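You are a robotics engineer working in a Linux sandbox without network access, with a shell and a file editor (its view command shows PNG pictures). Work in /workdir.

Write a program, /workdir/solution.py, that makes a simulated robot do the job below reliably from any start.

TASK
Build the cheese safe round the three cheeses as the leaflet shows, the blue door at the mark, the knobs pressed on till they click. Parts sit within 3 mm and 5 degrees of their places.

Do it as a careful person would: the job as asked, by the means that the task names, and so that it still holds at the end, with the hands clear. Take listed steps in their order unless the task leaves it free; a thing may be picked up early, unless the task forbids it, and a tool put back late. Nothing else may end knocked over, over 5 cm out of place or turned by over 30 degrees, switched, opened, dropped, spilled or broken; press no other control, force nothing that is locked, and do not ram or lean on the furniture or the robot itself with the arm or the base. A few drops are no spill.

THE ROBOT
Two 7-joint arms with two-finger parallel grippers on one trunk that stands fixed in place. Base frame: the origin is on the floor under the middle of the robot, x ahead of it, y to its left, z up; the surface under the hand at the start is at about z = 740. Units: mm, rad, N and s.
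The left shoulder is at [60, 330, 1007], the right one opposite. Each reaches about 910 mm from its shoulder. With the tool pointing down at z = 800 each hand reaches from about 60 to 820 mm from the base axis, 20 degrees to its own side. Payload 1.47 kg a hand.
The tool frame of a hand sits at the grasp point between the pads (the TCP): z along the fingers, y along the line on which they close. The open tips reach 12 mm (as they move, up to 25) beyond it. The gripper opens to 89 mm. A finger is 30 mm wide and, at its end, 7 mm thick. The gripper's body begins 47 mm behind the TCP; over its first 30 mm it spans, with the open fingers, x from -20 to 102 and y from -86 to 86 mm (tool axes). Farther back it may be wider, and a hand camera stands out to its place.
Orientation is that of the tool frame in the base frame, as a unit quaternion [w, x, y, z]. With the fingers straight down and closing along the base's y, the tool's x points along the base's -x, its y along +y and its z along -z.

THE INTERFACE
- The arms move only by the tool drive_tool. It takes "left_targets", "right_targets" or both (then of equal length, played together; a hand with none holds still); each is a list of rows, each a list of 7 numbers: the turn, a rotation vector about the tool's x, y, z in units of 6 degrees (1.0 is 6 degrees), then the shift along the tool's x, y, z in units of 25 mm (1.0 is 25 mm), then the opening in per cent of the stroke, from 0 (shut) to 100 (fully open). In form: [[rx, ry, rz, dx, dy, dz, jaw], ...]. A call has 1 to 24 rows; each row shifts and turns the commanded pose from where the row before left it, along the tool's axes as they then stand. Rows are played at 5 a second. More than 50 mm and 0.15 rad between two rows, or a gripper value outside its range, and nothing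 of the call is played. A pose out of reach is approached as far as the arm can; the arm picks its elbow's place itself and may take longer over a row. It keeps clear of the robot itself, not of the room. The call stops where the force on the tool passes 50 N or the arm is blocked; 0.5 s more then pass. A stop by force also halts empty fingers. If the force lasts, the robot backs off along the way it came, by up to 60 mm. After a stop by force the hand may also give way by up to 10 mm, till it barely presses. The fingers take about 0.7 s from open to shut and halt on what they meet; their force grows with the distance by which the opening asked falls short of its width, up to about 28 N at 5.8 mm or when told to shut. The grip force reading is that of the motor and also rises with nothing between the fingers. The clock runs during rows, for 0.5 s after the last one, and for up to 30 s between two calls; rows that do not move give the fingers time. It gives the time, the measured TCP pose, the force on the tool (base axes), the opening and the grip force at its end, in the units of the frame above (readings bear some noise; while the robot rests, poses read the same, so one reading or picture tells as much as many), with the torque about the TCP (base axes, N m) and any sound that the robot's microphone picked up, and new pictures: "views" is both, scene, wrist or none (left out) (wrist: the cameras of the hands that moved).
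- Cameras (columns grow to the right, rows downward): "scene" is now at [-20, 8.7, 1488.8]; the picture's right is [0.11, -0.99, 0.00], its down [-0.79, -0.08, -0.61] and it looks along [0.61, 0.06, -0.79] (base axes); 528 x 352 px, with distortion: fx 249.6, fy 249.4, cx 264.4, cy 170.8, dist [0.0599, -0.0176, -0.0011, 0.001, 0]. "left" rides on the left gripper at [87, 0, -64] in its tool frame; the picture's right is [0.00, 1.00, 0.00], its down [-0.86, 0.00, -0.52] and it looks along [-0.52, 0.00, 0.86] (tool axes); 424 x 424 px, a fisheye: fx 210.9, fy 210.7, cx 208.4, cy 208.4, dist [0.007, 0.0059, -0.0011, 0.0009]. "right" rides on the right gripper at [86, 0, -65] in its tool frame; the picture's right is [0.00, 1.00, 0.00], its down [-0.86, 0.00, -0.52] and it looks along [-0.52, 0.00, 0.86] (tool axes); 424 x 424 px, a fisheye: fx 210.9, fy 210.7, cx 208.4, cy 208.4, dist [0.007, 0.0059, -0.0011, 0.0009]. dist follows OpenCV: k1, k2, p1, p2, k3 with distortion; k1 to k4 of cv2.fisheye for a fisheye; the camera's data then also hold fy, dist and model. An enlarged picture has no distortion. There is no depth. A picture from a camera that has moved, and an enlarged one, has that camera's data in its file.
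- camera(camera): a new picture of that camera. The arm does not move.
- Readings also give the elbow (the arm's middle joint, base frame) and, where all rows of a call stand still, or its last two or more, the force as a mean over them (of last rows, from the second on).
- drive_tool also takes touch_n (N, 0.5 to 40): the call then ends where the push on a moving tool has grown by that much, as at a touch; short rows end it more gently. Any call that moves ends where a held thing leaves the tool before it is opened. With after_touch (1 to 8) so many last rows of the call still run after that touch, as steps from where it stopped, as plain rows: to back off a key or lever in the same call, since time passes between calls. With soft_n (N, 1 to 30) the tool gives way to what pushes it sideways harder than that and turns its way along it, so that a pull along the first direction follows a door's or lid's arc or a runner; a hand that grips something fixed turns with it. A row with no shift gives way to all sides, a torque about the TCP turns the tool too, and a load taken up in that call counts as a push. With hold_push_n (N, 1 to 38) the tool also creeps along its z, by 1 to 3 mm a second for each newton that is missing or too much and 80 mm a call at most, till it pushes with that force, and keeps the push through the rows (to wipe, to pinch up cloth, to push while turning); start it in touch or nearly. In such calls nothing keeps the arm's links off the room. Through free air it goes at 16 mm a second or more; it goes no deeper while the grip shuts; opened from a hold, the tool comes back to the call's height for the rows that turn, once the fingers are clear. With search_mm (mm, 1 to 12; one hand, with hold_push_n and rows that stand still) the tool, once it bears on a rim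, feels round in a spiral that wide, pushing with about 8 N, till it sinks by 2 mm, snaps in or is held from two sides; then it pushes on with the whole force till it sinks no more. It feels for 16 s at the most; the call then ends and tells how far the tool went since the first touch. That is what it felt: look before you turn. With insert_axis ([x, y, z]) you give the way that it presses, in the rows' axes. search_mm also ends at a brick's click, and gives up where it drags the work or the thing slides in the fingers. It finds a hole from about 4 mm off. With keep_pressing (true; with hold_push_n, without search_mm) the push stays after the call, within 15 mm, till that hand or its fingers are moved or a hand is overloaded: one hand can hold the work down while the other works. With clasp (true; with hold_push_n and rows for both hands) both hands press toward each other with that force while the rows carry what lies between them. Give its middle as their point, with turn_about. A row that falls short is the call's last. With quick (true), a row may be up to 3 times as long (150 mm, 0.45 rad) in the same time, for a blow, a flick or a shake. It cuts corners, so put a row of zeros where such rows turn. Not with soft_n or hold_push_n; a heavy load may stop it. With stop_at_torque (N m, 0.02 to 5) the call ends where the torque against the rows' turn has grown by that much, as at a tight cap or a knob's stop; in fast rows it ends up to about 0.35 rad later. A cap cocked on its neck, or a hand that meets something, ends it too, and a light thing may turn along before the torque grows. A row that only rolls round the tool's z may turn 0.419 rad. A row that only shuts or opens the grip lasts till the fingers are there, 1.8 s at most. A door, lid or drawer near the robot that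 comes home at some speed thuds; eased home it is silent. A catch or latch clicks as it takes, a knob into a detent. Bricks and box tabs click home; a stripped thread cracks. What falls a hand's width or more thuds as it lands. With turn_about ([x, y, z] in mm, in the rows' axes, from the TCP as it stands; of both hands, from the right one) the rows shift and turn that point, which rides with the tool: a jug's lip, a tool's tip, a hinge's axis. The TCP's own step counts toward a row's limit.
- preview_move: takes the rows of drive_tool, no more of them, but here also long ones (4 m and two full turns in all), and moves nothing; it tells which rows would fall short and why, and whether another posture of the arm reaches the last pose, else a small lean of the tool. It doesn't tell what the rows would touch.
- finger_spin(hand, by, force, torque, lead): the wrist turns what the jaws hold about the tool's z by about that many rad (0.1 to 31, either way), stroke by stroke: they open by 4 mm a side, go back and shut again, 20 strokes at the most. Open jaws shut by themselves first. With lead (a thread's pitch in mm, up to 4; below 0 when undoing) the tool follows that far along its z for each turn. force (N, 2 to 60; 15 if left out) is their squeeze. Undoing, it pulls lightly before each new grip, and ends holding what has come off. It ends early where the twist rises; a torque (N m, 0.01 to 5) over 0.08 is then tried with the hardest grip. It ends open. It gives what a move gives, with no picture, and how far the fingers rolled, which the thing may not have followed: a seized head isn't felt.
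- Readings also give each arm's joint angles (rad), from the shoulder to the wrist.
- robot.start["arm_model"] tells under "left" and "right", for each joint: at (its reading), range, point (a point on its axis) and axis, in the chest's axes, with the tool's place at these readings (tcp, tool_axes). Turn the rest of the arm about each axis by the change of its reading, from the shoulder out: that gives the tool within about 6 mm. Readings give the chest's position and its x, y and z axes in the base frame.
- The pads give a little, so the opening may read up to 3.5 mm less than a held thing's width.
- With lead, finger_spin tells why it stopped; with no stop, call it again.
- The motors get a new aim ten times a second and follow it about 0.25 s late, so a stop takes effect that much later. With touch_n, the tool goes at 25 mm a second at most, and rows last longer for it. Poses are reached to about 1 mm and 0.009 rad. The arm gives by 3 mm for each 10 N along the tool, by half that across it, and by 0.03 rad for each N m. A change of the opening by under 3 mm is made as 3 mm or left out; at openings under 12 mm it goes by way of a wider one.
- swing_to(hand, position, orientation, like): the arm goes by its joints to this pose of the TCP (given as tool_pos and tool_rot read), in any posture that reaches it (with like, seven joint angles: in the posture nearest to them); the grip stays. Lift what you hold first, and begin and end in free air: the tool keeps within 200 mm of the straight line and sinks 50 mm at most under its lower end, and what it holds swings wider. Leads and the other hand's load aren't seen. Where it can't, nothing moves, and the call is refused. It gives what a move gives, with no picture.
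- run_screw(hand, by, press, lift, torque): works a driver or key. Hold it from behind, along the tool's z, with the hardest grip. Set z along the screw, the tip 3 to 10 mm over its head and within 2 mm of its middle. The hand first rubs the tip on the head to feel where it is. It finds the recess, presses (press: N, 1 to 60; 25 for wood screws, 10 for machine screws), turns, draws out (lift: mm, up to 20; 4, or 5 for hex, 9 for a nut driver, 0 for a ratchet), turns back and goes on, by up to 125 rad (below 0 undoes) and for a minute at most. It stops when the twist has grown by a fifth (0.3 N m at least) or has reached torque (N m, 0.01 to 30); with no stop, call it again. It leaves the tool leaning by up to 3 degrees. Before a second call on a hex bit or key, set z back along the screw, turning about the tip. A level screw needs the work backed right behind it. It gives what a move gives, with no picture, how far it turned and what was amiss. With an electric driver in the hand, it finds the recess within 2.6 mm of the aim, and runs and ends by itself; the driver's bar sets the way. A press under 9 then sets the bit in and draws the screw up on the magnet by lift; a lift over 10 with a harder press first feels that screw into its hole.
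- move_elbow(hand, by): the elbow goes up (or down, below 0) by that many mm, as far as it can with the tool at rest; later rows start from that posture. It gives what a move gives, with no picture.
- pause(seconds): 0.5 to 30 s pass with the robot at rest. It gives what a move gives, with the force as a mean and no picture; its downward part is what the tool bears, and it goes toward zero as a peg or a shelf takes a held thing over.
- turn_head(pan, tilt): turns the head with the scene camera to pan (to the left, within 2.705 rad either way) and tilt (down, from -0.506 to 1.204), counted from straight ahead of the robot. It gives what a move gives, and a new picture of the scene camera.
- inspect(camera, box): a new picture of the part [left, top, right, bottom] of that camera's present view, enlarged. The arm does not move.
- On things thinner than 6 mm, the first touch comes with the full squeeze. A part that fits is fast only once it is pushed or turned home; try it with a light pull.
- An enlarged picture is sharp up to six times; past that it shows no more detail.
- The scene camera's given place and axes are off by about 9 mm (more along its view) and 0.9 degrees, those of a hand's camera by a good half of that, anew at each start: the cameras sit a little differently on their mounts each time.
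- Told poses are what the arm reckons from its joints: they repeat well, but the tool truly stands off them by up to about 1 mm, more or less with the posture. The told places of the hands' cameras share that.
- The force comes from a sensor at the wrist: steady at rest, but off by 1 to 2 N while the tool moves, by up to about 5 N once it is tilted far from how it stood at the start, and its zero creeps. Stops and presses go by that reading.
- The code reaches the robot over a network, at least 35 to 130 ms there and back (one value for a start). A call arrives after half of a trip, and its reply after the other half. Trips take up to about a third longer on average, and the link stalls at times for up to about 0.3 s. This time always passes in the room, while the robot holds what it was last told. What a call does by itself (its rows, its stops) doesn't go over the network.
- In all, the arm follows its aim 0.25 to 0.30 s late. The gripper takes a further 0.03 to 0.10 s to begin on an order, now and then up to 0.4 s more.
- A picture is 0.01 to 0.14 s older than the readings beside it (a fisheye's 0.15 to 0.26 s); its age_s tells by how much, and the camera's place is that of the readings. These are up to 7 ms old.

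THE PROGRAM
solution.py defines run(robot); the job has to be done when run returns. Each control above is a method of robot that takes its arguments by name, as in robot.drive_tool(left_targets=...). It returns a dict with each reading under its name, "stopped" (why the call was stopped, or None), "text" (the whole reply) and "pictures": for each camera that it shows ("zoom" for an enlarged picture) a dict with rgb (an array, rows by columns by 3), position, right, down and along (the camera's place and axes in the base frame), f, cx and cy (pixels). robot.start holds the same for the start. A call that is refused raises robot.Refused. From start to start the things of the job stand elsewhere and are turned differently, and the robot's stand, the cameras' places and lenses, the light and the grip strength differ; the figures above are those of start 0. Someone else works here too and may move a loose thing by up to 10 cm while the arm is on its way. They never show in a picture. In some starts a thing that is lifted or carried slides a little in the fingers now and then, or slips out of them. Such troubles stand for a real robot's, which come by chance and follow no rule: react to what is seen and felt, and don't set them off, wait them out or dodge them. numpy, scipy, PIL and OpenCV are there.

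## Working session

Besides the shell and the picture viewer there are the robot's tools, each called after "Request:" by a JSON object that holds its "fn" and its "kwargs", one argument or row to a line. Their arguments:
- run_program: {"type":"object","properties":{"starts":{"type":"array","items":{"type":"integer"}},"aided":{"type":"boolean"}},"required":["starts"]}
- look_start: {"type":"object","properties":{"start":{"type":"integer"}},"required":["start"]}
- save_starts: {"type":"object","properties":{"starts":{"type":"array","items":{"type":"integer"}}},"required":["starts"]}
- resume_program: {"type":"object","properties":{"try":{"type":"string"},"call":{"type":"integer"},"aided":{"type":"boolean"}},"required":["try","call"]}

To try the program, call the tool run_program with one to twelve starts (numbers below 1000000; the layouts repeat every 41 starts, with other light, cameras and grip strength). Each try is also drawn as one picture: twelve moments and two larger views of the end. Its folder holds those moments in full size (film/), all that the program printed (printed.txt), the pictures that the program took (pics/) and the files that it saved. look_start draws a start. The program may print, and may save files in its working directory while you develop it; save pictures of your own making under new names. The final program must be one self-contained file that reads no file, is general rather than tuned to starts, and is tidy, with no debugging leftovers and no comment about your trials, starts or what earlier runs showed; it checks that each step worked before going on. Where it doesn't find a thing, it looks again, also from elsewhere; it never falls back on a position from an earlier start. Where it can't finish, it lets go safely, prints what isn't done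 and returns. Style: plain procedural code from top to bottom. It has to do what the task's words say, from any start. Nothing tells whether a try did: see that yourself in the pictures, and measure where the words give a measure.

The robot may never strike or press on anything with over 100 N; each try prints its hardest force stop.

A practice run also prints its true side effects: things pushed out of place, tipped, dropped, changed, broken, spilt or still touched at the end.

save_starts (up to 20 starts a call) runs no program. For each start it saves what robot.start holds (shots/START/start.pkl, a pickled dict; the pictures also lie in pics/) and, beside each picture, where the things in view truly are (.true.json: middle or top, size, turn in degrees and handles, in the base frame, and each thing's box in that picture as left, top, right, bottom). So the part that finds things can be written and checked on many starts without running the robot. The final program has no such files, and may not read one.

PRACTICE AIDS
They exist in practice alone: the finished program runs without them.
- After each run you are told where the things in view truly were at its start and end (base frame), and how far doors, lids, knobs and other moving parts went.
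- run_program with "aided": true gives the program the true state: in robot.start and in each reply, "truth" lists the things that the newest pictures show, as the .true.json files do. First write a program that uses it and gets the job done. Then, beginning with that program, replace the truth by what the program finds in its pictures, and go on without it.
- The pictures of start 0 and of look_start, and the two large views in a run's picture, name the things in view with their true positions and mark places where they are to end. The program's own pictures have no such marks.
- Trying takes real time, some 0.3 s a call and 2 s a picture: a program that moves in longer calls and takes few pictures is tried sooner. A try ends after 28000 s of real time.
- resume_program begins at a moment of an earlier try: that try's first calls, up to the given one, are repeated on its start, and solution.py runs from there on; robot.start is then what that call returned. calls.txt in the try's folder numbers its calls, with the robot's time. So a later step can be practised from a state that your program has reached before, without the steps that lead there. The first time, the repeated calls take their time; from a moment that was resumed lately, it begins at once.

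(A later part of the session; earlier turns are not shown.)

```bash
cd /workdir; cat src/e_find.py
```

```text
# ---------------------------------------------------------------- finding things

def zoom(camera, eye, points):
    """An enlarged picture of the part of a camera's view that shows the points."""
    lens = link["lens", camera]
    size = np.array(lens["soft"].shape[1::-1], float)
    local = apply(inv(eye), points)
    flat = np.clip(local[:, :2] / np.maximum(local[:, 2:], 1.0), -1.3, 1.3)
    half = size * max(np.max(np.ptp(flat, axis=0) / size) / 2, (0.33 if camera in SHOULDER else 0.15) / size[1])
    window = (flat.min(0) + flat.max(0)) / 2 + half * np.array([[-1, -1], [1, -1], [1, 1], [-1, 1]])
    pixels = np.clip(project(lens, np.eye(4), np.c_[window, np.ones(4)]), 0, size)
    left, top = np.maximum(pixels[0], [pixels[3, 0], pixels[1, 1]])
    right, bottom = np.minimum(pixels[2], [pixels[1, 0], pixels[3, 1]])
    if min(right - left, bottom - top) < 20:
        return picture(call("camera", camera=camera)["pictures"][camera], camera)
    return picture(call("inspect", camera=camera, box=[left, top, right, bottom])["pictures"]["zoom"], camera)


def look(hand, points=None):
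    """A picture from a hand at rest: the whole view, or enlarged round the points."""
    call("pause", seconds=0.5)
    if points is None:
        return picture(call("camera", camera=hand)["pictures"][hand], hand)
    return zoom(hand, tool(hand) @ link["holder", hand] @ twist(mount[hand]), points)


def overview():
    """Pictures of the table from the head."""
    whole = link["head"] = picture(call("turn_head", pan=next(link["pans"]), tilt=0.85)["pictures"]["scene"], "scene")
    tiles = [lattice(xs, ys, [TABLE, TABLE + 60]) for xs in ((260, 610), (590, 980))
             for ys in ((-650, -210), (-230, 210), (190, 630))]
    return [whole] + [zoom("scene", eye_of(whole), tile) for tile in tiles]


def riders(name):
    return [other for other in things if seat.get(other) == name]


def relocate(name, pose):
    """Note a thing's new place; what stands in it goes along. Once the roof is on, it stands for the whole safe."""
    if name == "roof" and name in fitted:
        name, pose = "base", pose @ inv(things[name]) @ things["base"]
    for other in riders(name):
        things[other] = pose @ inv(things[name]) @ things[other]
    things[name] = pose


def pattern(name):
    """The coloured patches of a thing together with all that stands in it."""
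    others, kind = riders(name), kind_of(name)
    return (ON_WOOD if kind in ROUND and footing(name)[2, 3] > TABLE + 5 else PATCHES)[kind] + [
        (colour, 2 * weight / max(len(others), 4), np.round(apply(inv(things[name]) @ things[other], points)))
        for other in others for colour, weight, points in PATCHES[kind_of(other)] if weight > 0]


def loose(names):
    return [name for name in names if name in things and name not in seat]


def missing():
    held = [name for name, _ in load.values()]
    return [name for name in LARGE + CHEESES + KNOBS if name not in things and name not in held]


def find_edge(pics):
    xs, ys = np.arange(150.0, 700.0, 2.0), np.arange(-300.0, 301.0, 20.0)
    green = cv2.erode(plan_view(pics, "green", xs, ys, TABLE - 35), np.ones((7, 1), np.uint8)) > 0.7
    link["edge"] = theilslopes(xs[green.argmax(0)] - 6, ys, method="joint")[:2]


def forget(name):
    for other in riders(name) + [name]:
        del things[other]
        seat.pop(other, None)


def accounted_for():
    return all_but() + [(pose, box(-12, 12, -12, 12, 0, KNOB_TOP)) for pose in refuted]


def survey(pics):
    """Look in pictures for the things whose places are not known."""
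    survey_roof(pics)
    for name in [name for name in missing() if name in LARGE]:
        things[name] = np.eye(4)
        for other, place in RACKED.get(name, {}).items():
            things[other], seat[other] = place, name
        sweep = {"leaflet": 44, "post rack": 90}.get(name, 180)
        (score, pose), = spot(pics, pattern(name), TOP, np.arange(-sweep, sweep, 3) - 90)
        relocate(name, pose)
        if score < LEAST_SCORE[name]:
            forget(name)
    for kind in ROUND:
        wanted = [name for name in missing() if kind_of(name) == kind]
        if wanted:
            found = spot(pics, PATCHES[kind], TOP, count=len(wanted), known=accounted_for())
            things.update({name: pose for name, (score, pose) in zip(wanted, found) if score > LEAST_SCORE[kind]})
    survey_tops(pics)


def top_of_safe():
    return "roof" if "roof" in fitted else "base"


def survey_roof(pics):
    """Look for the fallen roof near where it fell: on the table, and on the posts."""
    if "roof" in fallen and "roof" not in things:
        (x, y), yaws = link["fell"][:2, 3], yaw_of(link["fell"]) + np.arange(-45, 46, 3)
        score, pose = max((spot(pics, PATCHES["roof"], (x - 180, x + 180, y - 180, y + 180), yaws, z=z)[0]
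                           for z in (TABLE, TABLE + BASE_TOP + POST_TOP + 10)), key=lambda found: found[0])
        if score > 0.5:
            things["roof"] = pose


def survey_tops(pics):
    """Look for fallen cheeses and knobs on the roof and on the open base."""
    for holder, name in itertools.product(sorted({"roof", top_of_safe()}), sorted(fallen)):
        if holder in things and kind_of(name) in ROUND and name not in things:
            (x, y, z), solid = things[holder][:3, 3], SOLIDS[holder][0]
            found = spot(pics, ON_WOOD[kind_of(name)], (x - 145, x + 145, y - 145, y + 145), count=5,
                         z=z + solid[1, 2], known=accounted_for())
            found = [pose for score, pose in found if score > 0.5 and np.abs((inv(things[holder]) @ pose)[:2, 3]).max() < 100]
            if found:
                things[name] = found[0]


def fit_large(pics, name):
    """Fit a large thing where it is thought to be, and round about. Gives the best pose and the share of its edges
    that was found. Lying far off counts against a fit, most of all for the safe, which is measured at each step."""
    home, toll = things[name], 0.02 if name == top_of_safe() else 0.003
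    best, most = (home, 0.0), 0.0
    for x, y, spans in [(0, 0, (1.5,))] + [(x, y, (7, 2)) for x, y in itertools.product((0, -11, 11), repeat=2)]:
        pose = frame(x, y) @ home
        for span in spans:
            relocate(name, pose)
            pose, share = fit(pics, name, pose, [span, span, 0, 0, 0, 0.7 * span], [span, span, 0.5, 0.1, 0.1, 2],
                              others=all_but(name) + carried())
            pose = upright(pose, home[2, 3])
        merit = share - toll * apart(pose, home)
        if merit > most + 0.015:
            best, most = (pose, share), merit
        if most > 1 - max(0.05, 6 * toll) and len(spans) > 1:
            break
    relocate(name, home)
    return best


def refine(pics, name):
    """Better the place of a large thing by its edges in the head's enlarged pictures."""
    pose, share = fit_large(pics[1:], name)
    if share > 0.6:
        relocate(name, pose)


def follow(pics, name):
    """Look whether a thing has been moved a little way, and note where to. Tells whether it has."""
    (x, y, z), yaw, known = footing(name)[:3, 3], yaw_of(footing(name)), all_but(name, *riders(name))
    yaws = [yaw] if kind_of(name) in ROUND else yaw + np.arange(-45, 46, 3)
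    (stays, _), = spot(pics, pattern(name), (x - 3, x + 3, y - 3, y + 3), [yaw], z=z, known=known)
    (score, pose), = spot(pics, pattern(name), (x - 135, x + 135, y - 135, y + 135), yaws, z=z, known=known)
    if score < max(LEAST_SCORE[kind_of(name)], stays + 0.1):
        return False
    relocate(name, pose)
    return True


def on_table(points):
    """How far points lie behind the table's front edge."""
    return points[..., 0] - np.polyval(link["edge"], points[..., 1])


def adjust(camera, pics, poses, spread, base_known):
    """Find the error of a camera's place, and with it the base's place, from the base's edges in its pictures.
    `spread` is what the camera's shift, its turn and the arm's own error in each view may amount to."""
    scale = np.r_[np.repeat(spread[:2], 3), np.full(3, 0.01 if base_known else 1e3), np.full(3 * len(pics), spread[2])]
    matches = [edge_matches(pic, pose, *outline(pic, "base", pose, EDGES["base"], []), 2, True)
               for pic, pose in zip(pics, poses)]

    def misses(values):
        base = things["base"] @ frame(values[6], values[7], 0, values[8])
        eyes = [frame(*error) @ pic["told"] @ twist(values[:6]) for pic, error in zip(pics, values[9:].reshape(-1, 3))]
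        pixels = np.concatenate([((project(pic, eye, apply(base, points)) - found) * normals).sum(1)
                                 for pic, eye, (points, found, normals) in zip(pics, eyes, matches)])
        return np.r_[pixels / (1 + (pixels / 0.5) ** 2) ** 0.25, values / scale]

    solved = least_squares(misses, np.r_[mount[camera], np.zeros(len(scale) - 6)], x_scale="jac")
    mount[camera] = solved.x[:6]
    relocate("base", things["base"] @ frame(solved.x[6], solved.x[7], 0, solved.x[8]))
    return max(np.median(np.abs(solved.fun)) / 0.6, np.abs(solved.x[9:]).max() / 2.5) < 1


def corners_of(solids, margin):
    return np.vstack([apply(pose, lattice(*(solid + [[-margin], [margin]]).T)) for pose, solid in solids])


def carried():
    return [(tool(hand) @ held, solid) for hand, (name, held) in load.items() for solid in SOLIDS[kind_of(name)]]


def fit_base(pics, pose, depth, others=()):
    """Lay the base on pictures from a camera whose place is not yet known: it may be nearer or farther by `depth`."""
    way = (eye_of(pics[0]) - pose)[:3, 3]
    return max((fit(pics, "base", frame(*way / np.linalg.norm(way) * nearer) @ pose, [9, 9, 0, 0, 0, 4], [9, 9, 9, 1, 1, 4],
                    others=others) for nearer in np.linspace(-depth, depth, 9)), key=lambda found: found[1])


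def calibrate(hand):
    """Look at the base from four sides to learn how the hand's camera sits."""
    pics, poses = [], []
    for turn, aside in ((-85, 0), (-25, 70), (25, -70), (85, 0)):
        facing = heading(hand, grip(*things["base"][:3, 3]))
        view = frame(*things["base"][:2, 3], 0, facing) @ grip(-10, aside, TABLE + 245, turn)
        travel(hand, within_reach(hand, view, 15))
        pic = look(hand, corners_of(solids_of(["base"]), 20))
        x, y = things["base"][:2, 3]
        (_, pose), = spot([pic], PATCHES["base"], (x - 130, x + 130, y - 130, y + 130), TURNS)
        pose, share = fit_base([pic], pose, 22, all_but("base"))
        if share < 0.7:
            raise Trouble("the %s camera does not see the base" % hand)
        if apart(pose, things["base"]) > 20:
            relocate("base", upright(pose, TABLE))
        pics.append(pic)
        poses.append(pose)
    relocate("base", upright(poses[-1], TABLE))
    if not adjust(hand, pics, poses, (5.0, 0.35, 0.5), False):
        mount[hand] = np.zeros(6)
        raise Trouble("the views of the base do not agree")


def register_head(pics):
    """Learn how the head's camera sits from the base, whose place is known."""
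    mount["scene"] = np.zeros(6)
    (_, pose), = spot(pics, PATCHES["base"], TOP, TURNS)
    tiles = [pic for pic in pics[1:] if len(outline(pic, "base", pose, EDGES["base"], [])[0]) > 40]
    pose, _ = fit_base(tiles, pose, 52)
    for _ in range(2):
        adjust("scene", tiles, [pose] * len(tiles), (10.0, 0.7, 0.01), True)
        pose, share = fit(tiles, "base", things["base"], [2, 2, 0, 0, 0, 1], [3, 3, 3, 1, 1, 1])
    if share < 0.8:
        raise Trouble("the head does not see the base plainly")


def recognise_round(pic, name, others):
    """Measure a cheese or knob, whether it stands or has toppled."""
    kind, (x, y, z) = kind_of(name), footing(name)[:3, 3]
    (score, foot), = spot([pic], pattern(name), (x - 15, x + 15, y - 15, y + 15), [yaw_of(footing(name))], 1, 1.5, z, others)
    span, best, most = 0.65 * ROUND[kind][2][0], None, 0.7
    for lean, lift in RESTS[kind]:
        if lift and not BASE_TOP - 1 < z - TABLE < BASE_TOP + 1:
            continue
        rest, turning = raised(resting(kind, lean), lift), 0 < lean < 180
        for turn in range(0, 360, 30) if turning else (0,):
            start = foot @ frame(yaw=turn) @ rest
            pose, share = fit([pic], kind, start, [span, span, 0, 0, 0, 18 * turning],
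                              [4, 4, 2, turning, 2 * turning, 18 * turning], others=others, pivot=inv(rest))
            if share > most + 0.03 * turning:
                best, most = raised(pose, start[2, 3] - pose[2, 3]), share
        if lean == 0 and most > 0.84:
            break
    return best if score + most > 0.5 * LEAST_SCORE[kind] + 0.65 else None


def recognise_fallen_roof(pic, others):
    """Measure the roof where it may lie flat, on the tips of the pins, or askew on something."""
    level = upright(things["roof"], TABLE + (BASE_TOP + POST_TOP) * (things["roof"][2, 3] > TABLE + 100))
    starts = [level, raised(level, PIN_TOP - POST_TOP)] + [level @ twist([0, 0, 11, x, y, 0]) for x, y, _ in circle(0, 0, 7, 0, 8)]
    for span in (16, 5):
        found = sorted((fit([pic], "roof", start, [span, span, 0, 0, 0, span / 3], [span, span, 6, 3, 3, 2], others=others)
                        for start in starts), key=lambda one: -one[1])
        starts = [pose for pose, _ in found[:3]]
    return starts[0] if found[0][1] > 0.6 else None


def recognise_racked(pic, name, others):
    """Measure a post or sheet in its rack. A sheet may lean to either side of its slot."""
    kind, place = kind_of(name), things[seat[name]] @ RACKED[seat[name]][name]
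    if kind == "post":
        pose, share = fit([pic], kind, place, [3, 3, 0, 0, 0, 2], others=others)
        return turned_by_grooves(pic, pose) if share > 0.4 else None
    found = [fit([pic], kind, place @ twist([0, 0, 0, lean, 0, 0]), [1, 4, 0, 0, 0, 2], others=others) for lean in (0, 2.7, -2.7)]
    pose, share = max(found, key=lambda one: one[1] - 0.02 * lean_of(one[0]))
    return pose if share > 0.55 else None


def recognise(pic, name):
    """Measure a thing close to where it is thought to be. Gives its pose, or None."""
    kind, others = kind_of(name), all_but(name) + carried()
    if kind in ROUND:
        return recognise_round(pic, name, others)
    if name == "roof" and name in fallen:
        return recognise_fallen_roof(pic, others)
    if seat.get(name) in RACKED:
        return recognise_racked(pic, name, others)
    if kind in HELD_EDGES:
        pose, share = fit([pic], kind, things[name], [3, 3, 0, 0, 0, 3], edges=HELD_EDGES[kind], others=others)
    else:
        pose, share = fit_large([pic], name)
    return pose if share > 0.55 + 0.2 * (apart(pose, things[name]) > 8) else None


def locate(hand, name, pic=None):
    """Look at a thing from the hand. Tells whether it is where it was thought to be; if not, notes where it went."""
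    if seat.get(name) in RACKED and not locate(hand, seat[name]):
        return False
    points = corners_of(solids_of([name]), 18)
    points[:, 2] = np.maximum(points[:, 2], points[:, 2].max() - 60)
    pic, before = pic or look(hand, points), things[name]
    pose = recognise(pic, name)
    if pose is not None:
        turned = np.linalg.norm(untwist(inv(before) @ pose)[3:])
        near = apart(pose, before) < 18 + 12 * (kind_of(name) in ROUND) and turned < 20
        relocate(name, pose)
        return near
    if name not in fallen and follow([look(hand)], seat.get(name, name)):
        return False
    if kind_of(name) in ROUND and name not in seat:
        refuted.append(footing(name))
    if name in fallen or (kind_of(name) in ROUND and name not in seat):
        forget(name)
    raise Trouble("the %s is not where it was" % kind_of(name))


def fit_load(hand, pic, held, span, slack):
    """Lay the held thing on a picture, first across the jaws and then between them. Gives its pose in the
    tool's axes and its merit: the share of its edges that was found, less a little for having slid,
    most of all sideways."""
    name, before = load[hand]
    kind, pose = kind_of(name), tool(hand) @ held
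    free = np.array([1, 1, 1, 1, kind not in ROUND, 1])
    across = np.array([0, 1, 0, 1, 0, 1])
    for wide, near in ((span * across, slack * across), (span * free * (1 - across), slack * free)):
        pose, share = fit([pic], kind, pose, wide, near, HELD_EDGES.get(kind), all_but(), inv(held))
    slide = untwist(inv(tool(hand)) @ pose @ inv(before))
    way = tool(hand)[:3, :3] @ slide[:3]
    return inv(tool(hand)) @ pose, share - 0.003 * (abs(way[2]) + 3 * np.hypot(*way[:2]) + abs(slide[4]))


def search_load(hand, pic, slack):
    """Find the held thing in a picture, wherever in the jaws it may have slid."""
    name, held = load[hand]
    depths, tips = ((0, 10), (0,)) if kind_of(name) in ROUND else (range(0, 45, 11), range(-24, 25, 8))
    starts = [twist([x, 0, z, 0, tip, 0]) @ held for x in (0, -10, 10) for z in depths for tip in tips]
    for count in (6, 2, 1):
        found = sorted((fit_load(hand, pic, start, [6, 0, 7, 0, 5, 0], slack) for start in starts), key=lambda one: -one[1])
        starts = [pose for pose, _ in found[:count]]
    if found[0][1] < (0.58 if pic["camera"] == "scene" else 0.45):
        raise Trouble("the %s is not seen in the fingers" % kind_of(name))
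    load[hand] = name, starts[0]


def edge_on(hand):
    """Whether the hand holds a sheet by its faces, so that its camera sees only the edge, which tells little."""
    name, held = load[hand]
    return kind_of(name) in ("panel", "door") and not by_ends(name, inv(held))


def measure_load(hand):
    """See how the held thing lies in the fingers now."""
    name, held = load[hand]
    pic = look(hand, corners_of(carried(), 12))
    if edge_on(hand):
        load[hand] = name, fit_load(hand, pic, held, [0, 2, 0, 0, 0, 0], [0.5, 1, 0, 0.5, 0, 0.7])[0]
    else:
        search_load(hand, pic, [2, 1, 2, 0.5, 2, 0.7])
    link["hanging"] = force(hand)[2]


def wake(robot):
    link.update({"robot": robot, "now": dict(robot.start), "heard": "", "at work": "right", "bound for": (None, None),
                 "pans": itertools.cycle((0.0, 0.1, -0.1))})
    for camera, raw in robot.start["pictures"].items():
        link["lens", camera], mount[camera] = picture(raw, camera), np.zeros(6)
    for hand in SHOULDER:
        link["holder", hand], jaw[hand] = inv(tool(hand)) @ link["lens", hand]["told"], STROKE
```

```bash
cd /workdir; cat src/f_plan.py
```

```text
# ---------------------------------------------------------------- planning

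def pinch(low, width, yaw=0.0, tilt=0.0, x=0.0, y=0.0):
    """Tool pose that holds a thing of some width with the lowest corner of the fingers at the height `low`."""
    lean = np.radians(tilt)
    return grip(x, y, low + 15 * abs(np.sin(lean)) + 8 * np.cos(lean), yaw, tilt) @ frame(z=8 - finger_reach(width))


# For each kind: its width in the jaws, their opening round it, how far the empty hand stays above its grip,
# how far it is lifted to come free, and how high it is held over its place.
HANDLING = {"cheese": (50, 68, 48, 25, 80), "post": (24, 42, 72, 30, 46), "panel": (6, 22, 52, 32, 160),
            "roof": (14, 40, 40, 20, 32), "knob": (19, 42, 40, 20, 40), "door": (14, 32, 48, 32, 168)}
LIGHT_GRIP = {"knob": 17.0}   # the opening asked for; fingers that are told to shut would flick a sliding knob away
SAME_TURNS = {"cheese": range(0, 360, 15), "knob": range(0, 360, 15), "panel": (0, 180), "door": (0, 180),
              "post": (0,), "roof": (0,)}

# Grasps as (cost, tool pose). Deep ones come cheapest, since a thing may slide in the fingers.
GRIPS = {
    "cheese": [(abs(tilt) / 8, pinch(6, 50, 0, tilt)) for tilt in (0, 12, -12, 24)],
    "post": [(abs(tilt) / 6 + (39 - depth) / 3, pinch(POST_TOP - depth, 24, yaw, tilt))
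             for depth in (39, 25) for yaw in (0, 90, 180, 270) for tilt in (0, 12, -12, 24, -24)],
    "panel": [(abs(tilt) / 5 + x / 15 + (38 - depth) / 4, pinch(PANEL_TOP - depth, 6, 0, tilt, x)) for depth in (38, 30, 20)
              for tilt, x in ((0, 0), (7, 0), (-7, 0), (-14, 10), (0, 46), (-7, 42), (-14, 36), (-21, 35))],
    "roof": [(abs(tilt) / 6, pinch(ROOF_TOP + 1.5, 14, yaw, tilt)) for yaw in (0, 180) for tilt in (0, 10, -10, 20)],
    "knob": [(abs(tilt) / 6 + x / 2, pinch(2.5, 19, 0, tilt, x))
             for tilt, x in ((0, 0), (12, 0), (-12, 0), (24, 0), (-24, 0), (36, 0), (-12, 9), (-22, 10))],
    "door": [(abs(tilt) / 6 + (36 - depth) / 2, pinch(DOOR_TOP - depth, 14, 0, tilt))
             for depth in (36, 29) for tilt in (0, 8, -8, 16, 24)]
    + [(16 + abs(tilt) / 8, pinch(DOOR_FRAME + 1.5, 2 * HALF_BLOCK, 90, tilt)) for tilt in (0, 8, 16, 24, -8, -16)],
}

# Grasps for a toppled cheese or knob whose top leans toward +x. The first can right it; the others only move it.
LYING_GRIPS = {
    "cheese": [(0, pinch(17.5, 50, 0, -15, -1))]
    + [(6 + abs(tilt) / 6, pinch(15, 50, yaw, tilt)) for yaw in (0, 180) for tilt in (0, 15, -15, 30)],
    "knob": [(0, pinch(2, 19, 0, -15, 6))]
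    + [(6 + abs(tilt) / 6 + abs(x) / 6 + 5 * (yaw % 90 > 0), frame(yaw=yaw) @ pinch(2, 19, 0, tilt, x))
       for yaw in range(0, 360, 15) for tilt, x in ((0, 0), (15, 0), (-15, 0), (30, 0), (0, 9), (0, -9), (-12, 9), (-22, 10))],
}

# The base is slid by the walls of two rings, or by the wall of one: (cost, width, tool pose).
SLIDING_GRIPS = [(0, 27, pinch(BASE_TOP + 0.8, 27, yaw + flip, 0, x, y))
                 for x, y, yaw in ((0, -31.5, 90), (18.2, 0, 30), (-18.2, 0, 150)) for flip in (0, 180)] + [
    (2, 7, frame(x, y, 0, outward + turn) @ pinch(BASE_TOP + 0.8, 7, flip, 0, 0, 27.5))
    for (x, y), outward in zip(RINGS, (0, 120, -120)) for turn in (-80, -40, 0, 40, 80) for flip in (0, 180)]

PLACES = {
    "cheese": [frame(x, y, BASE_TOP) for x, y in RINGS],
    "post": [frame(x, y, BASE_TOP, yaw) for x, y, yaw in CORNERS],
    "panel": [frame(80, 0, BASE_TOP, 90), frame(0, 80, BASE_TOP), frame(-80, 0, BASE_TOP, 90)],
    "roof": [frame(z=BASE_TOP + POST_TOP)],
    "knob": [frame(1.05 * x, 1.05 * y, BASE_TOP + POST_TOP + ROOF_TOP) for x, y, _ in CORNERS],
    "door": [frame(0, -80, BASE_TOP)],
}
HANDS = {"cheese": ("right", "left"), "post": ("left", "right"), "panel": ("left",), "roof": ("right",),
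         "knob": ("right", "left"), "door": ("left",)}
BARRED = 100.0


def by_ends(kind, grasp):
    return kind == "door" and abs(grasp[0, 1]) > 0.7


def handling(kind, grasp):
    """A door that stands too far off to be taken by its faces is taken by the ends of its block, with wider jaws."""
    return (2 * HALF_BLOCK, 70, 36) + HANDLING[kind][3:] if by_ends(kind, grasp) else HANDLING[kind]


def strain(hand, poses):
    """How ill tool poses suit an arm: near 0 if they are easy, BARRED if they cannot be taken."""
    spare, turn = spare_reach(hand, poses), np.abs(wrist_turn(hand, poses))
    return 3 * ramp(spare, 35, 5) + (turn / 140) ** 2 + 6 * ramp(turn, 140, 165) + BARRED * ((spare < 5) | (turn > 165))


def best_pose(hand, poses, lift, width, solids):
    """The cheapest (cost, pose) of some tool poses, from each of which the hand has to rise by `lift`."""
    body, best = hand_points(width), (BARRED, poses[0])
    costs = [strain(hand, raised(pose, lift)) + abs(wrap(yaw_of(pose) - yaw_of(tool(hand)))) / 200 for pose in poses]
    for index in np.argsort(costs):
        if costs[index] < best[0]:
            room = room_for(body, poses[index], solids)
            best = min(best, (costs[index] + 4 * ramp(room, 16, 2) + BARRED * (room < 2), poses[index]),
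                       key=lambda option: option[0])
    return best


def best_hold(hand, kind, pose, grasp, lift, solids):
    """The cheapest (cost, tool pose) that holds a thing of some kind standing at `pose` by a given grasp."""
    turns = SAME_TURNS[kind] if abs(pose[2, 2]) > 0.9 else (0,)
    return best_pose(hand, [pose @ frame(yaw=turn) @ grasp for turn in turns], lift, handling(kind, grasp)[1], solids)


def best_delivery(hand, names, goal, grasp):
    """The cheapest (cost, tool pose) to set one of some like things at its goal. With the door, the fingers may meet the roof."""
    kind = kind_of(names[0])
    return best_hold(hand, kind, goal, grasp, HANDLING[kind][4], all_but(*names, *["roof"] * (kind == "door")))


def choose_grasp(names, goal, hands):
    """The cheapest (cost, hand, name, tool pose) to take one of some like things and set it at the goal."""
    kind, best = kind_of(names[0]), (BARRED, None, None, None)
    for hand, (cost, grasp) in itertools.product(hands, (LYING_GRIPS if lying(names[0]) else GRIPS)[kind]):
        cost, grasp = cost + 2.0 * (hand != link["at work"]), inv(things[names[0]]) @ footing(names[0]) @ grasp
        if cost < best[0] and goal is not None:
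            cost += best_delivery(hand, names, goal, grasp)[0]
        for name in names:
            if cost < best[0]:
                more, pose = best_hold(hand, kind, things[name], grasp, handling(kind, grasp)[2], all_but(name))
                best = min(best, (cost + more + apart(pose, tool(hand)) / 300, hand, name, pose), key=lambda option: option[0])
    return best


def base_room(poses, solids):
    """How far the base stays from the solids at each of some poses."""
    own = lattice([-105, 105], [-105, 105], [5]) @ poses[:, :3, :3].transpose(0, 2, 1) + poses[:, None, :3, 3]
    theirs = (corners_of(solids, 0) * [1, 1, 0] + [0, 0, TABLE + 15] - poses[:, None, :3, 3]) @ poses[:, :3, :3]
    return np.minimum(distance_to(own, solids).min(1), distance_to(theirs, [(np.eye(4), SOLIDS["base"][0])]).min(1))


def slide_path(site, solids):
    """The (room, poses) of the roomiest of a few ways for the base to a site."""
    base, shares = things["base"], np.linspace(0, 1, 37)
    (x, y, _), turn = base[:3, 3], wrap(yaw_of(site) - yaw_of(base))
    best = (-np.inf, [base])
    for sideways, turning in itertools.product((1, 0.6, 1.7), (1, 0.5, 2.2)):
        path = [frame(x + (site[0, 3] - x) * share, y + (site[1, 3] - y) * share ** sideways, TABLE,
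                      yaw_of(base) + turn * share ** turning) for share in shares]
        rooms = base_room(np.array(path), solids)
        room = 20.0 if rooms.min() > rooms[0] - 1 else min(rooms.min(), 20.0)
        best = max(best, (room, path[::3]), key=lambda option: option[0])
        if room > min(19, rooms[-1] - 1):
            break
    return best


def in_the_way(path):
    """The cheeses and knobs that the base would run into, and the knobs that would end too close to it."""
    swept = [(pose, SOLIDS["base"][0]) for pose in path]
    gap = {name: distance_to(raised(things[name], 15)[:3, 3], swept[1:]) for name in loose(CHEESES + KNOBS)}
    return [name for name in gap if (len(path) > 1 and gap[name] < (36 if name in CHEESES else 20))
            or (name in KNOBS and distance_to(raised(things[name], 15)[:3, 3], swept[-1:]) < 85)]


def sliding_grip(path):
    """The cheapest (cost, hand, width, grasp) by which a hand can slide the base along a path."""
    solids = all_but("base", *CHEESES, *KNOBS)
    options = sorted(((cost + strain(hand, np.array(path) @ grasp).max() + 2.0 * (hand == "left"), hand, width, grasp)
                      for hand in SHOULDER for cost, width, grasp in SLIDING_GRIPS
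                      if np.abs(np.diff(wrist_turn(hand, np.array(path) @ grasp))).max() < 90),
                     key=lambda option: option[0])
    for cost, hand, width, grasp in options:
        body = hand_points(width + 20)
        if cost < BARRED and all(room_for(body, pose @ grasp, solids) > 10 for pose in path[::2]):
            return cost, hand, width, grasp
    return BARRED, None, None, None


def site_strain(sites):
    """How hard it would be to build on the base at each of some poses."""
    total = 0.0
    for kind in ("post", "panel", "roof", "knob", "door"):
        for place in PLACES[kind]:
            over, costs = sites @ raised(place, HANDLING[kind][4]), []
            for hand, (cost, grasp) in itertools.product(HANDS[kind], GRIPS[kind]):
                grasps = np.array([frame(yaw=turn) @ grasp for turn in SAME_TURNS[kind][::3 if kind == "knob" else 1]])
                if kind in things:
                    cost += strain(hand, raised(things[kind] @ grasps, handling(kind, grasp)[2])).min()
                costs += [cost + strain(hand, over @ turned) for turned in grasps]
            total += (0.3 if kind in ("post", "knob") else 1.0) * np.min(costs, axis=0)
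    return total


def choose_site():
    """Where to build: the path of the base to a place that both hands reach well, as short as may be."""
    base, fixed = things["base"], solids_of(["post rack", "panel rack", "roof", "leaflet"])
    spots = lattice(np.arange(420, 660, 10), np.arange(-180, 180, 10), [0])
    yaws = [yaw_of(base)] + [yaw for yaw in range(-180, 180, 15) if abs(wrap(yaw - yaw_of(base))) < 120]
    sites = np.tile(np.array([frame(z=TABLE, yaw=yaw) for yaw in yaws]), (len(spots), 1, 1, 1))
    sites[..., :2, 3] = spots[:, None, :2]
    sites = np.concatenate([[base], sites.reshape(-1, 4, 4)])
    corners = lattice([-105, 105], [-105, 105], [0]) @ sites[:, :3, :3].transpose(0, 2, 1) + sites[:, None, :3, 3]
    room, inside = base_room(sites, fixed), on_table(corners).min(1)
    usable = (room > 8) & (inside > -10)
    usable[0] = True
    sites, room, inside = sites[usable], room[usable], inside[usable]
    costs = (site_strain(sites) + 4 * ramp(room, 35, 8) + 5 * ramp(inside, 20, -10)
             + np.linalg.norm(sites[:, :2, 3] - base[:2, 3], axis=1) / 100 + np.abs(wrap(yaw_of(sites) - yaw_of(base))) / 40)
    stuck = {name for name in loose(CHEESES + KNOBS) if choose_grasp([name], None, ("right",))[1] is None}
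    best = (np.inf, [base])
    for index in np.argsort(costs)[:600]:
        if costs[index] >= best[0]:
            break
        room, path = slide_path(sites[index], fixed) if index else (20.0, [base])
        blockers = in_the_way(path)
        cost = costs[index] + 6 * ramp(room, 18, 2) + 0.8 * len(blockers) + 20 * len(stuck.intersection(blockers))
        if cost < best[0] and room > 4:
            best = min(best, (cost + (2 + 0.3 * sliding_grip(path)[0] if index else 0), path), key=lambda option: option[0])
    return best[1]


def free_place(hand, name, near, path):
    """A good place on the table for a cheese or knob: close to a pose, and off the path of the base."""
    points = lattice(np.arange(300, 720, 12), np.arange(-120, 560, 12) * np.sign(SHOULDER[hand][1]), [TABLE + 5])
    room = np.min([distance_to(points, all_but(name, *CHEESES, *KNOBS)) - 20, on_table(points) - 40,
                   distance_to(points, solids_of([other for other in loose(CHEESES + KNOBS) if other != name])),
                   distance_to(points, [(pose, SOLIDS["base"][0]) for pose in path]) - 30], axis=0)
    far = np.linalg.norm(points[:, :2] - SHOULDER[hand][:2], axis=1)
    cost = np.linalg.norm(points[:, :2] - near[:2, 3], axis=1) + 20 * np.maximum(60 - room, 0) + 5 * np.maximum(far - 620, 0)
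    return frame(*points[cost.argmin(), :2], TABLE)
```

```bash
cd /workdir; cat src/g_steps.py
```

```text
# ---------------------------------------------------------------- handling

def take_turn(hand):
    """Let one hand work, with the other out of its way and its camera measured."""
    if link["at work"] != hand or twisted(hand):
        park(link["at work"])
    link["at work"] = hand
    if not mount[hand].any():
        calibrate(hand)


def hover(hand, pose, height):
    travel(hand, within_reach(hand, raised(pose, height), 4.0))


def take(hand, name, grasp):
    """Grip a thing whose place is known, and lift it free."""
    width, wide, above, free, _ = handling(kind_of(name), grasp)
    pose = things[name] @ grasp
    travel(hand, raised(pose, above))
    if drive(hand, [pose], 5.0, touch_n=6.0):
        early = tool(hand)[2, 3] - pose[2, 3]
        rise(hand, above - early if early > 6 else 2.5)
        if early > 6:
            raise Trouble("the fingers met something on their way to the %s" % kind_of(name))
    set_jaw(hand, LIGHT_GRIP.get(kind_of(name), 0.0))
    if empty(hand, kind_of(name)) or not -4.5 < opening(hand) - width < (10.0 if lying(name) else 3.0):
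        let_go(hand, wide, above)
        raise Trouble("the fingers missed the %s" % kind_of(name))
    held = inv(tool(hand)) @ things[name]
    held[1, 3] = inv(grasp)[1, 3]
    load[hand], link["taken from"] = (name, held), (things.pop(name), seat.pop(name, None))
    link.setdefault(("home", name), link["taken from"])
    fallen.discard(name)
    if rise(hand, free, 10.0):
        raise Trouble("the %s does not come free" % kind_of(name))


def pick_up(names, goal, hands):
    """Take one of some like things, by a grasp that suits its goal. One that has toppled is first stood up."""
    if not names:
        raise Trouble("a part is not to be found")
    for _ in range(9):
        toppled = [name for name in names if lying(name)][:1]
        _, hand, name, pose = choose_grasp(toppled, None, SHOULDER) if toppled else choose_grasp(names, goal, hands)
        if hand is None:
            raise Trouble("no hand can take a %s to its place" % kind_of(names[0]))
        grasp = inv(things[name]) @ pose
        jaw[hand], above = handling(kind_of(name), grasp)[1:3]
        take_turn(hand)
        hover(hand, things[name] @ grasp, max(above, 170) if name == "roof" else above)
        if locate(hand, name):
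            take(hand, name, grasp)
            if not toppled:
                return hand
            stand_up(hand)
    raise Trouble("the %s does not stay in place" % kind_of(name))


def stand_up(hand):
    """Take the held cheese or knob, which had toppled, to a free place and tip it toward upright there.
    If the grasp does not allow that, lay it down so that it can be taken better.
    The tool is tipped only while it faces sideways: in line with the forearm, the wrist would flip over."""
    name, held = load[hand]
    kind, lean = kind_of(name), lean_of(link["taken from"][0])
    width, wide = HANDLING[kind][:2]
    place = free_place(hand, name, tool(hand), [things["base"]])
    facing, tipped = place @ frame(yaw=heading(hand, grip(*place[:3, 3]))), pinch(2, width, 0, 63)
    righting = lean_of(tipped @ held) < lean - 70
    hold, turns = (tipped, (90, -90, 105, -105, 120, -120)) if righting else (resting(kind, lean) @ inv(held), (0, 40, -40, 80, -80))
    cost, pose = best_pose(hand, [facing @ frame(yaw=turn) @ hold for turn in turns], 30, wide, all_but())
    if cost >= BARRED:
        raise Trouble("there is no room to stand the %s up" % kind)
    steep = pose @ inv(tipped) @ pinch(15, width) if righting else pose
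    hover(hand, steep, 35)
    hover(hand, pose, 30)
    stand_on_table(hand, upright(pose @ held, TABLE) if righting else pose @ held, 30)
    hover(hand, steep, 45)


def let_go(hand, wide, above):
    load.pop(hand, None)
    set_jaw(hand, wide)
    hold = within_reach(hand, raised(tool(hand), above), 2.0)
    drive(hand, [hold], 20.0)


def release(hand, pose, holder=None):
    """Leave the held thing standing at a pose."""
    name, held = load[hand]
    things[name] = pose
    if holder:
        seat[name] = holder
    let_go(hand, *handling(kind_of(name), inv(held))[1:3])
    return name


def settle(hand, goal, point=(0, 0, 0), within=(0.6, 0.6, 1.0)):
    """Bring the held thing to a pose, so that one point of it is true within some mm along the thing's axes."""
    held = load[hand][1]
    drive(hand, [goal @ inv(held)], 15.0)
    for _ in range(7):
        miss = apply(goal, point) - apply(tool(hand) @ held, point)
        if (np.abs(miss @ goal[:3, :3]) < within).all():
            break
        drive(hand, [frame(*miss) @ tool(hand)])


def lower(hand, goal, touch):
    """Lower the held thing till it bears. Tells how far above its goal it stays."""
    held = load[hand][1]
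    rise(hand, goal[2, 3] - 4.0 - (tool(hand) @ held)[2, 3], 4.0, touch_n=touch)
    return (tool(hand) @ held)[2, 3] - goal[2, 3]


def set_in(hand, goal, clear, touch, point=(0, 0, 0), holder="base"):
    """Lower the held thing into its place from `clear` mm above it. Where it bears too early, try round about."""
    for x, y in [(0, 0), (0, 0), *circle(0, 0, 2.7, 0, 6)[[0, 2, 4, 1, 3, 5], :2]]:
        settle(hand, raised(goal @ frame(x, y), clear), point)
        height = lower(hand, goal, touch)
        if height < 3.5:
            return release(hand, goal, holder)
        rise(hand, max(clear - height, 0.0) + 5.0)
        measure_load(hand)
    raise Trouble("the %s does not go into its place" % kind_of(load[hand][0]))


def present(hand, pose):
    """Hold a sheet near a pose, turned so that the head sees its face, and see from there how it hangs."""
    if not edge_on(hand):
        return
    head, grasp = eye_of(link["head"]), inv(load[hand][1])
    way = (head - pose)[:3, 3] / np.linalg.norm((head - pose)[:3, 3])
    turned = [pose @ frame(yaw=turn) for turn in (0, 12, -12, 24, -24, 36, -36)]
    hover(hand, max(turned, key=lambda at: min(abs(way @ at[:3, 1]), 0.35) - (abs(wrist_turn(hand, at @ grasp)) > 150)) @ grasp, 20)
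    call("pause", seconds=0.5)
    search_load(hand, zoom("scene", head, corners_of(carried(), 25)), [1.5, 1, 1.5, 0.5, 1.5, 0.5])
    name, held = load[hand]
    risen = (tool(hand) @ (held - inv(grasp)))[2, 3]   # nothing slides upward: a small rise is the camera's error
    load[hand] = name, inv(tool(hand)) @ raised(tool(hand) @ held, -np.clip(risen, 0.0, 4.0))


def keep_low(hand, pose):
    """Carry a knob close over the table to the foot of the safe, to lift it only there. If it fell from a height,
    it would roll far, so that is well behind the table's edge, yet not behind the safe, where no hand reaches."""
    start, body, safe = tool(hand), body_of(hand), solids_of(["base"] + riders("base"))
    if load[hand][0] not in KNOBS or start[2, 3] > TABLE + 100:
        return
    feet = [frame(*(point - pose[:3, 3])) @ pose for radius in (150, 175, 200, 230, 270, 320)
            for point in circle(*things["base"][:2, 3], radius, start[2, 3], 36)]
    for foot in sorted(feet, key=lambda at: apart(at, pose) + 1.5 * max(150 - on_table(at[:3, 3]), 0)
                       + 1.5 * max(at[0, 3] - things["base"][0, 3], 0)):
        if (strain(hand, foot) < BARRED and room_for(body, foot, all_but()) > 20
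                and all(room_for(body, step, safe) > 20 for step in crossing(hand, start, foot))):
            return travel(hand, foot)


def bring(hand, place, inward=0.0):
    """Carry the held thing over a place on the base, or some mm inward of it, and see how it hangs.
    Gives the place, turned as the thing will stand in it."""
    name, held = load[hand]
    cost, pose = best_delivery(hand, [name], things["base"] @ place, inv(held))
    if cost >= BARRED:
        raise Trouble("the %s hand cannot bring the %s to its place" % (hand, kind_of(name)))
    waiting = frame(*things["base"][:3, :2] @ place[:2, 3] * -inward / 80) @ raised(pose @ held, HANDLING[kind_of(name)][4])
    present(hand, waiting)
    keep_low(hand, waiting @ inv(held))
    hover(hand, waiting @ inv(load[hand][1]), 0)
    measure_load(hand)
    return inv(things["base"]) @ pose @ held


def sight(hand, name, place, points):
    """Measure the base or the roof in a picture of some points round a place. Gives the picture."""
    pic = look(hand, apply(things["base"] @ place, points))
    if not locate(hand, name, pic):
        raise Trouble("the %s has moved" % name)
    return pic


def stand_on_table(hand, goal, height):
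    """Lower the held thing from some height over a place on the table till it bears, and let go of it."""
    rise(hand, -height - 6.0, 3.0, touch_n=3.0)
    release(hand, goal)


def set_down(hand, goal, holder=None):
    """Stand the held thing on the table or in its rack."""
    name, held = load[hand]
    goal = best_hold(hand, kind_of(name), goal, inv(held), 40, all_but(holder))[1] @ held
    present(hand, raised(goal, 60))
    hover(hand, goal @ inv(load[hand][1]), 45)
    if holder is None:
        return stand_on_table(hand, goal, 45)
    measure_load(hand)
    if holder != "panel rack":
        return set_in(hand, goal, HANDLING[kind_of(name)][3], 4.0, holder=holder)
    thread(hand, raised(goal, 22), 73.5, 10)
    lower(hand, goal, 8.0)
    return release(hand, goal, holder)


def slide_base(path):
    """Pinch the base from above and slide it along a path."""
    _, hand, width, grasp = sliding_grip(path)
    if hand is None:
        raise Trouble("no hand can slide the base")
    if width < 10:   # held by a single wall, the base may swing: it is only drawn a little nearer
        path = path[:2] + [pose for pose in path[2:]
                           if apart(pose, path[0]) < 55 and abs(wrap(yaw_of(pose) - yaw_of(path[0]))) < 15]
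    take_turn(hand)
    jaw[hand] = width + 22.0
    hover(hand, things["base"] @ grasp, 120)
    if not locate(hand, "base"):
        return
    pose = things["base"] @ grasp
    travel(hand, raised(pose, 16))
    if drive(hand, [raised(pose, 3)], 4.0, touch_n=5.0):
        raise Trouble("the fingers met something on their way to the base")
    set_jaw(hand, width + 7.0)
    rise(hand, -8, 1.0, touch_n=3.0)
    rise(hand, 1.0 + finger_reach(width) - finger_reach(opening(hand)))
    set_jaw(hand, 0.0)
    if abs(opening(hand) - width) < 4:
        grasp = inv(things["base"]) @ tool(hand)
        for pose in path[1:]:
            if drive(hand, [pose @ grasp], 12.0, touch_n=20.0):
                break
        relocate("base", upright(tool(hand) @ inv(grasp), TABLE))
    let_go(hand, width + 12.0, 30)
    hover(hand, grip(*things["base"][:3, 3], yaw_of(tool(hand))), 220)
    locate(hand, "base")


def put_cheese(hand, place):
    place = bring(hand, place)
    sight(hand, "base", place, lattice([-110, 110], [-110, 110], [0]))
    set_in(hand, things["base"] @ place, 9, 4.0)


def put_post(hand, place):
    place = bring(hand, place)
    sight(hand, "base", place, lattice([-40, 90], [-40, 90], [0]))
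    goal = things["base"] @ place
    name = set_in(hand, goal, TENON + 4, 8.0, (0, 0, -TENON))
    if not locate(hand, name) or apart(things[name], goal) > 3:
        raise Trouble("the post does not stand in its socket")


def post_at(pose):
    return min(POSTS, key=lambda name: apart(things[name], pose) if seat.get(name) == "base" else np.inf)


def mouth_of(goal):
    """The pose midway between the tops of the two grooves that take a sheet, and how far they lie from it."""
    ends = []
    for side in (-1, 1):
        grooves = apply(things[post_at(goal @ frame(80 * side))], [(7, 0, POST_TOP), (0, 7, POST_TOP)])
        ends.append(min(grooves, key=lambda groove: np.linalg.norm(groove - goal[:3, 3])))
    way = ends[1] - ends[0]
    return frame(*(ends[0] + way / 2), np.degrees(np.arctan2(way[1], way[0]))), np.linalg.norm(way) / 2


def dip(hand, corner, depth):
    """Feel, step by step, whether a corner of the held sheet goes down freely by some mm. If it bears, it is
    taken back up. The farther it is from the grip, the lighter is the push that turns the sheet in the fingers."""
    start = tool(hand)
    push, limit = min(1.5, 100 / apart(start, start @ load[hand][1] @ corner)), link["hanging"] + 2.5
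    for step in range(depth):
        rise(hand, -1.0)
        if force(hand)[2] > limit:
            break
        if step == 0:
            limit = force(hand)[2] + push
    else:
        return True
    rise(hand, start[2, 3] - tool(hand)[2, 3])
    if force(hand)[2] - link["hanging"] > 2.5:
        raise Trouble("the %s hangs lower than it seemed" % kind_of(load[hand][0]))
    measure_load(hand)
    return False


def thread(hand, mouth, half, depth):
    """Set the lower corners of the held sheet into their grooves, one after the other, each by a dip of some mm."""
    tip, clear = np.degrees(depth / (2 * HALF_PANEL)), 0.4 * depth
    side = max((-1, 1), key=lambda end: spare_reach(hand, mouth @ pitch(tip * end) @ inv(load[hand][1])))
    first, second = frame(side * HALF_PANEL), frame(-side * HALF_PANEL)
    for inset, across in ((2.3, 0), (3, 0.8), (3, -0.8), (3, 1.6), (3, -1.6), (3.8, 0)):
        corner = mouth @ frame(side * (half - inset), across, clear)
        settle(hand, corner @ pitch((tip + 0.5) * side) @ inv(first), first[:3, 3], (0.7, 0.35, 0.8))
        if dip(hand, first, depth):
            break
    else:
        raise Trouble("the first corner does not find its groove")
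    for nudge, swerve in ((0.8, 0), (2.0, 0), (1.5, 0.8), (1.5, -0.8), (1.5, 1.6), (1.5, -1.6), (3.0, 0)):
        corner = mouth @ frame(side * (half + nudge - 2 * HALF_PANEL), across + swerve, clear)
        settle(hand, corner @ twist([0, 0, 0, 0, tip * side, -side * swerve * 0.4]) @ inv(second), second[:3, 3], (0.5, 0.35, 0.8))
        if dip(hand, second, depth):
            return
    raise Trouble("the second corner does not find its groove")


def lowest(hand):
    return apply(tool(hand), hand_points(opening(hand)))[:, 2].min()


def slide_home(hand, mouth, half, depth):
    """Thread the held sheet into its grooves and slide it down to the base, or till the fingers reach the roof."""
    thread(hand, mouth, half, depth)
    goal, held = mouth @ frame(z=-POST_TOP), load[hand][1]
    drive(hand, [raised(mouth, -depth - 3) @ inv(held)], 4.0)
    short = max(POST_TOP + ROOF_TOP + (tool(hand) @ held)[2, 3] - lowest(hand), 0.0) * ("roof" in fitted)
    if force(hand)[2] - link["hanging"] > 3.0 or not -3.0 < lower(hand, goal, 12.0) - short < 6.0:
        raise Trouble("the %s does not go down its grooves" % kind_of(load[hand][0]))
    name = release(hand, goal, "base")
    if recognise(look(hand), name) is None:
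        raise Trouble("the %s does not stand in its grooves" % kind_of(name))


def put_panel(hand, place):
    place = bring(hand, place, 45.0)
    pic = sight(hand, "base", place, lattice([-105, 105], [-25, 25], [0, POST_TOP]))
    for side in (-80, 80):
        locate(hand, post_at(things["base"] @ place @ frame(side)), pic)
    mouth, half = mouth_of(things["base"] @ place)
    drive(hand, [raised(mouth, 14) @ inv(load[hand][1])], 20.0)
    slide_home(hand, mouth, half, 10)


def inspect_safe(hand):
    """Measure the base and its posts from above with the empty hand."""
    take_turn(hand)
    for _ in range(3):
        middle = things["base"][:3, 3]
        hover(hand, grip(*middle, heading(hand, grip(*middle))) @ frame(-20), 290)
        pic = look(hand, corners_of(solids_of(["base"] + riders("base")), 10))
        if locate(hand, "base", pic):
            break
    for name in POSTS:
        pose = recognise(pic, name)
        things[name] = things[name] if pose is None else pose


def put_roof(hand, place):
    bring(hand, place)
    pins = np.array([apply(things[post_at(things["base"] @ corner)], (*PIN, 0)) for corner in PLACES["post"]])
    way = pins[1] + pins[2] - pins[0] - pins[3] + np.cross(pins[2] + pins[3] - pins[0] - pins[1], [0, 0, 1])
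    goal = frame(*pins.mean(0), np.degrees(np.arctan2(way[1], way[0]))) @ frame(z=POST_TOP)
    set_in(hand, goal, PIN_TOP - POST_TOP + 4, 10.0)
    hover(hand, tool(hand), 130)
    locate(hand, "roof")


def put_knob(hand, place):
    place = bring(hand, place, 32.0)
    sight(hand, "roof", place, lattice([-60, 60], [-60, 60], [0]))
    set_in(hand, things["base"] @ place, 14, 4.0)


def press(name):
    """Press a knob with the shut finger tips till it clicks."""
    hand = link["at work"]
    if apart(tool(hand), things[name]) > 40:
        hover(hand, best_hold(hand, "knob", things[name], GRIPS["knob"][0][1], 40, all_but(name))[1], 60)
        if not locate(hand, "roof"):
            raise Trouble("the safe has moved")
    top = tool(hand)
    top[:3, 3] = raised(things[name], KNOB_TOP)[:3, 3]
    top = top @ frame(z=-finger_reach(0.0))
    drive(hand, [raised(top, 12)])
    set_jaw(hand, 0.0)
    link["heard"] = ""
    for push in (18.0, 26.0, 34.0):
        rise(hand, -60.0, 3.0, touch_n=push)
        drive(hand, [raised(top, 12)], 10.0)
        if "snap" in link["heard"] or "click" in link["heard"]:
            return
    raise Trouble("the knob does not click")


def put_door(hand, place):
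    place = bring(hand, place)
    sight(hand, "roof", place, lattice([-130, 130], [-30, 30], [POST_TOP]))
    slot = things["base"] @ place @ frame(z=POST_TOP + ROOF_TOP)
    drive(hand, [raised(slot, 12) @ inv(load[hand][1])], 20.0)
    thread(hand, slot, 73.5, 5)
    slide_home(hand, *mouth_of(things["base"] @ place), 5)
    set_jaw(hand, 0.0)
    rise(hand, things["door"][2, 3] + DOOR_TOP - 5.0 - lowest(hand), 4.0, touch_n=6.0)
    proud = lowest(hand) - things["door"][2, 3] - DOOR_TOP
    rise(hand, 40.0)
    if abs(proud) > 3.5:
        raise Trouble("the door does not stand on the base")
```

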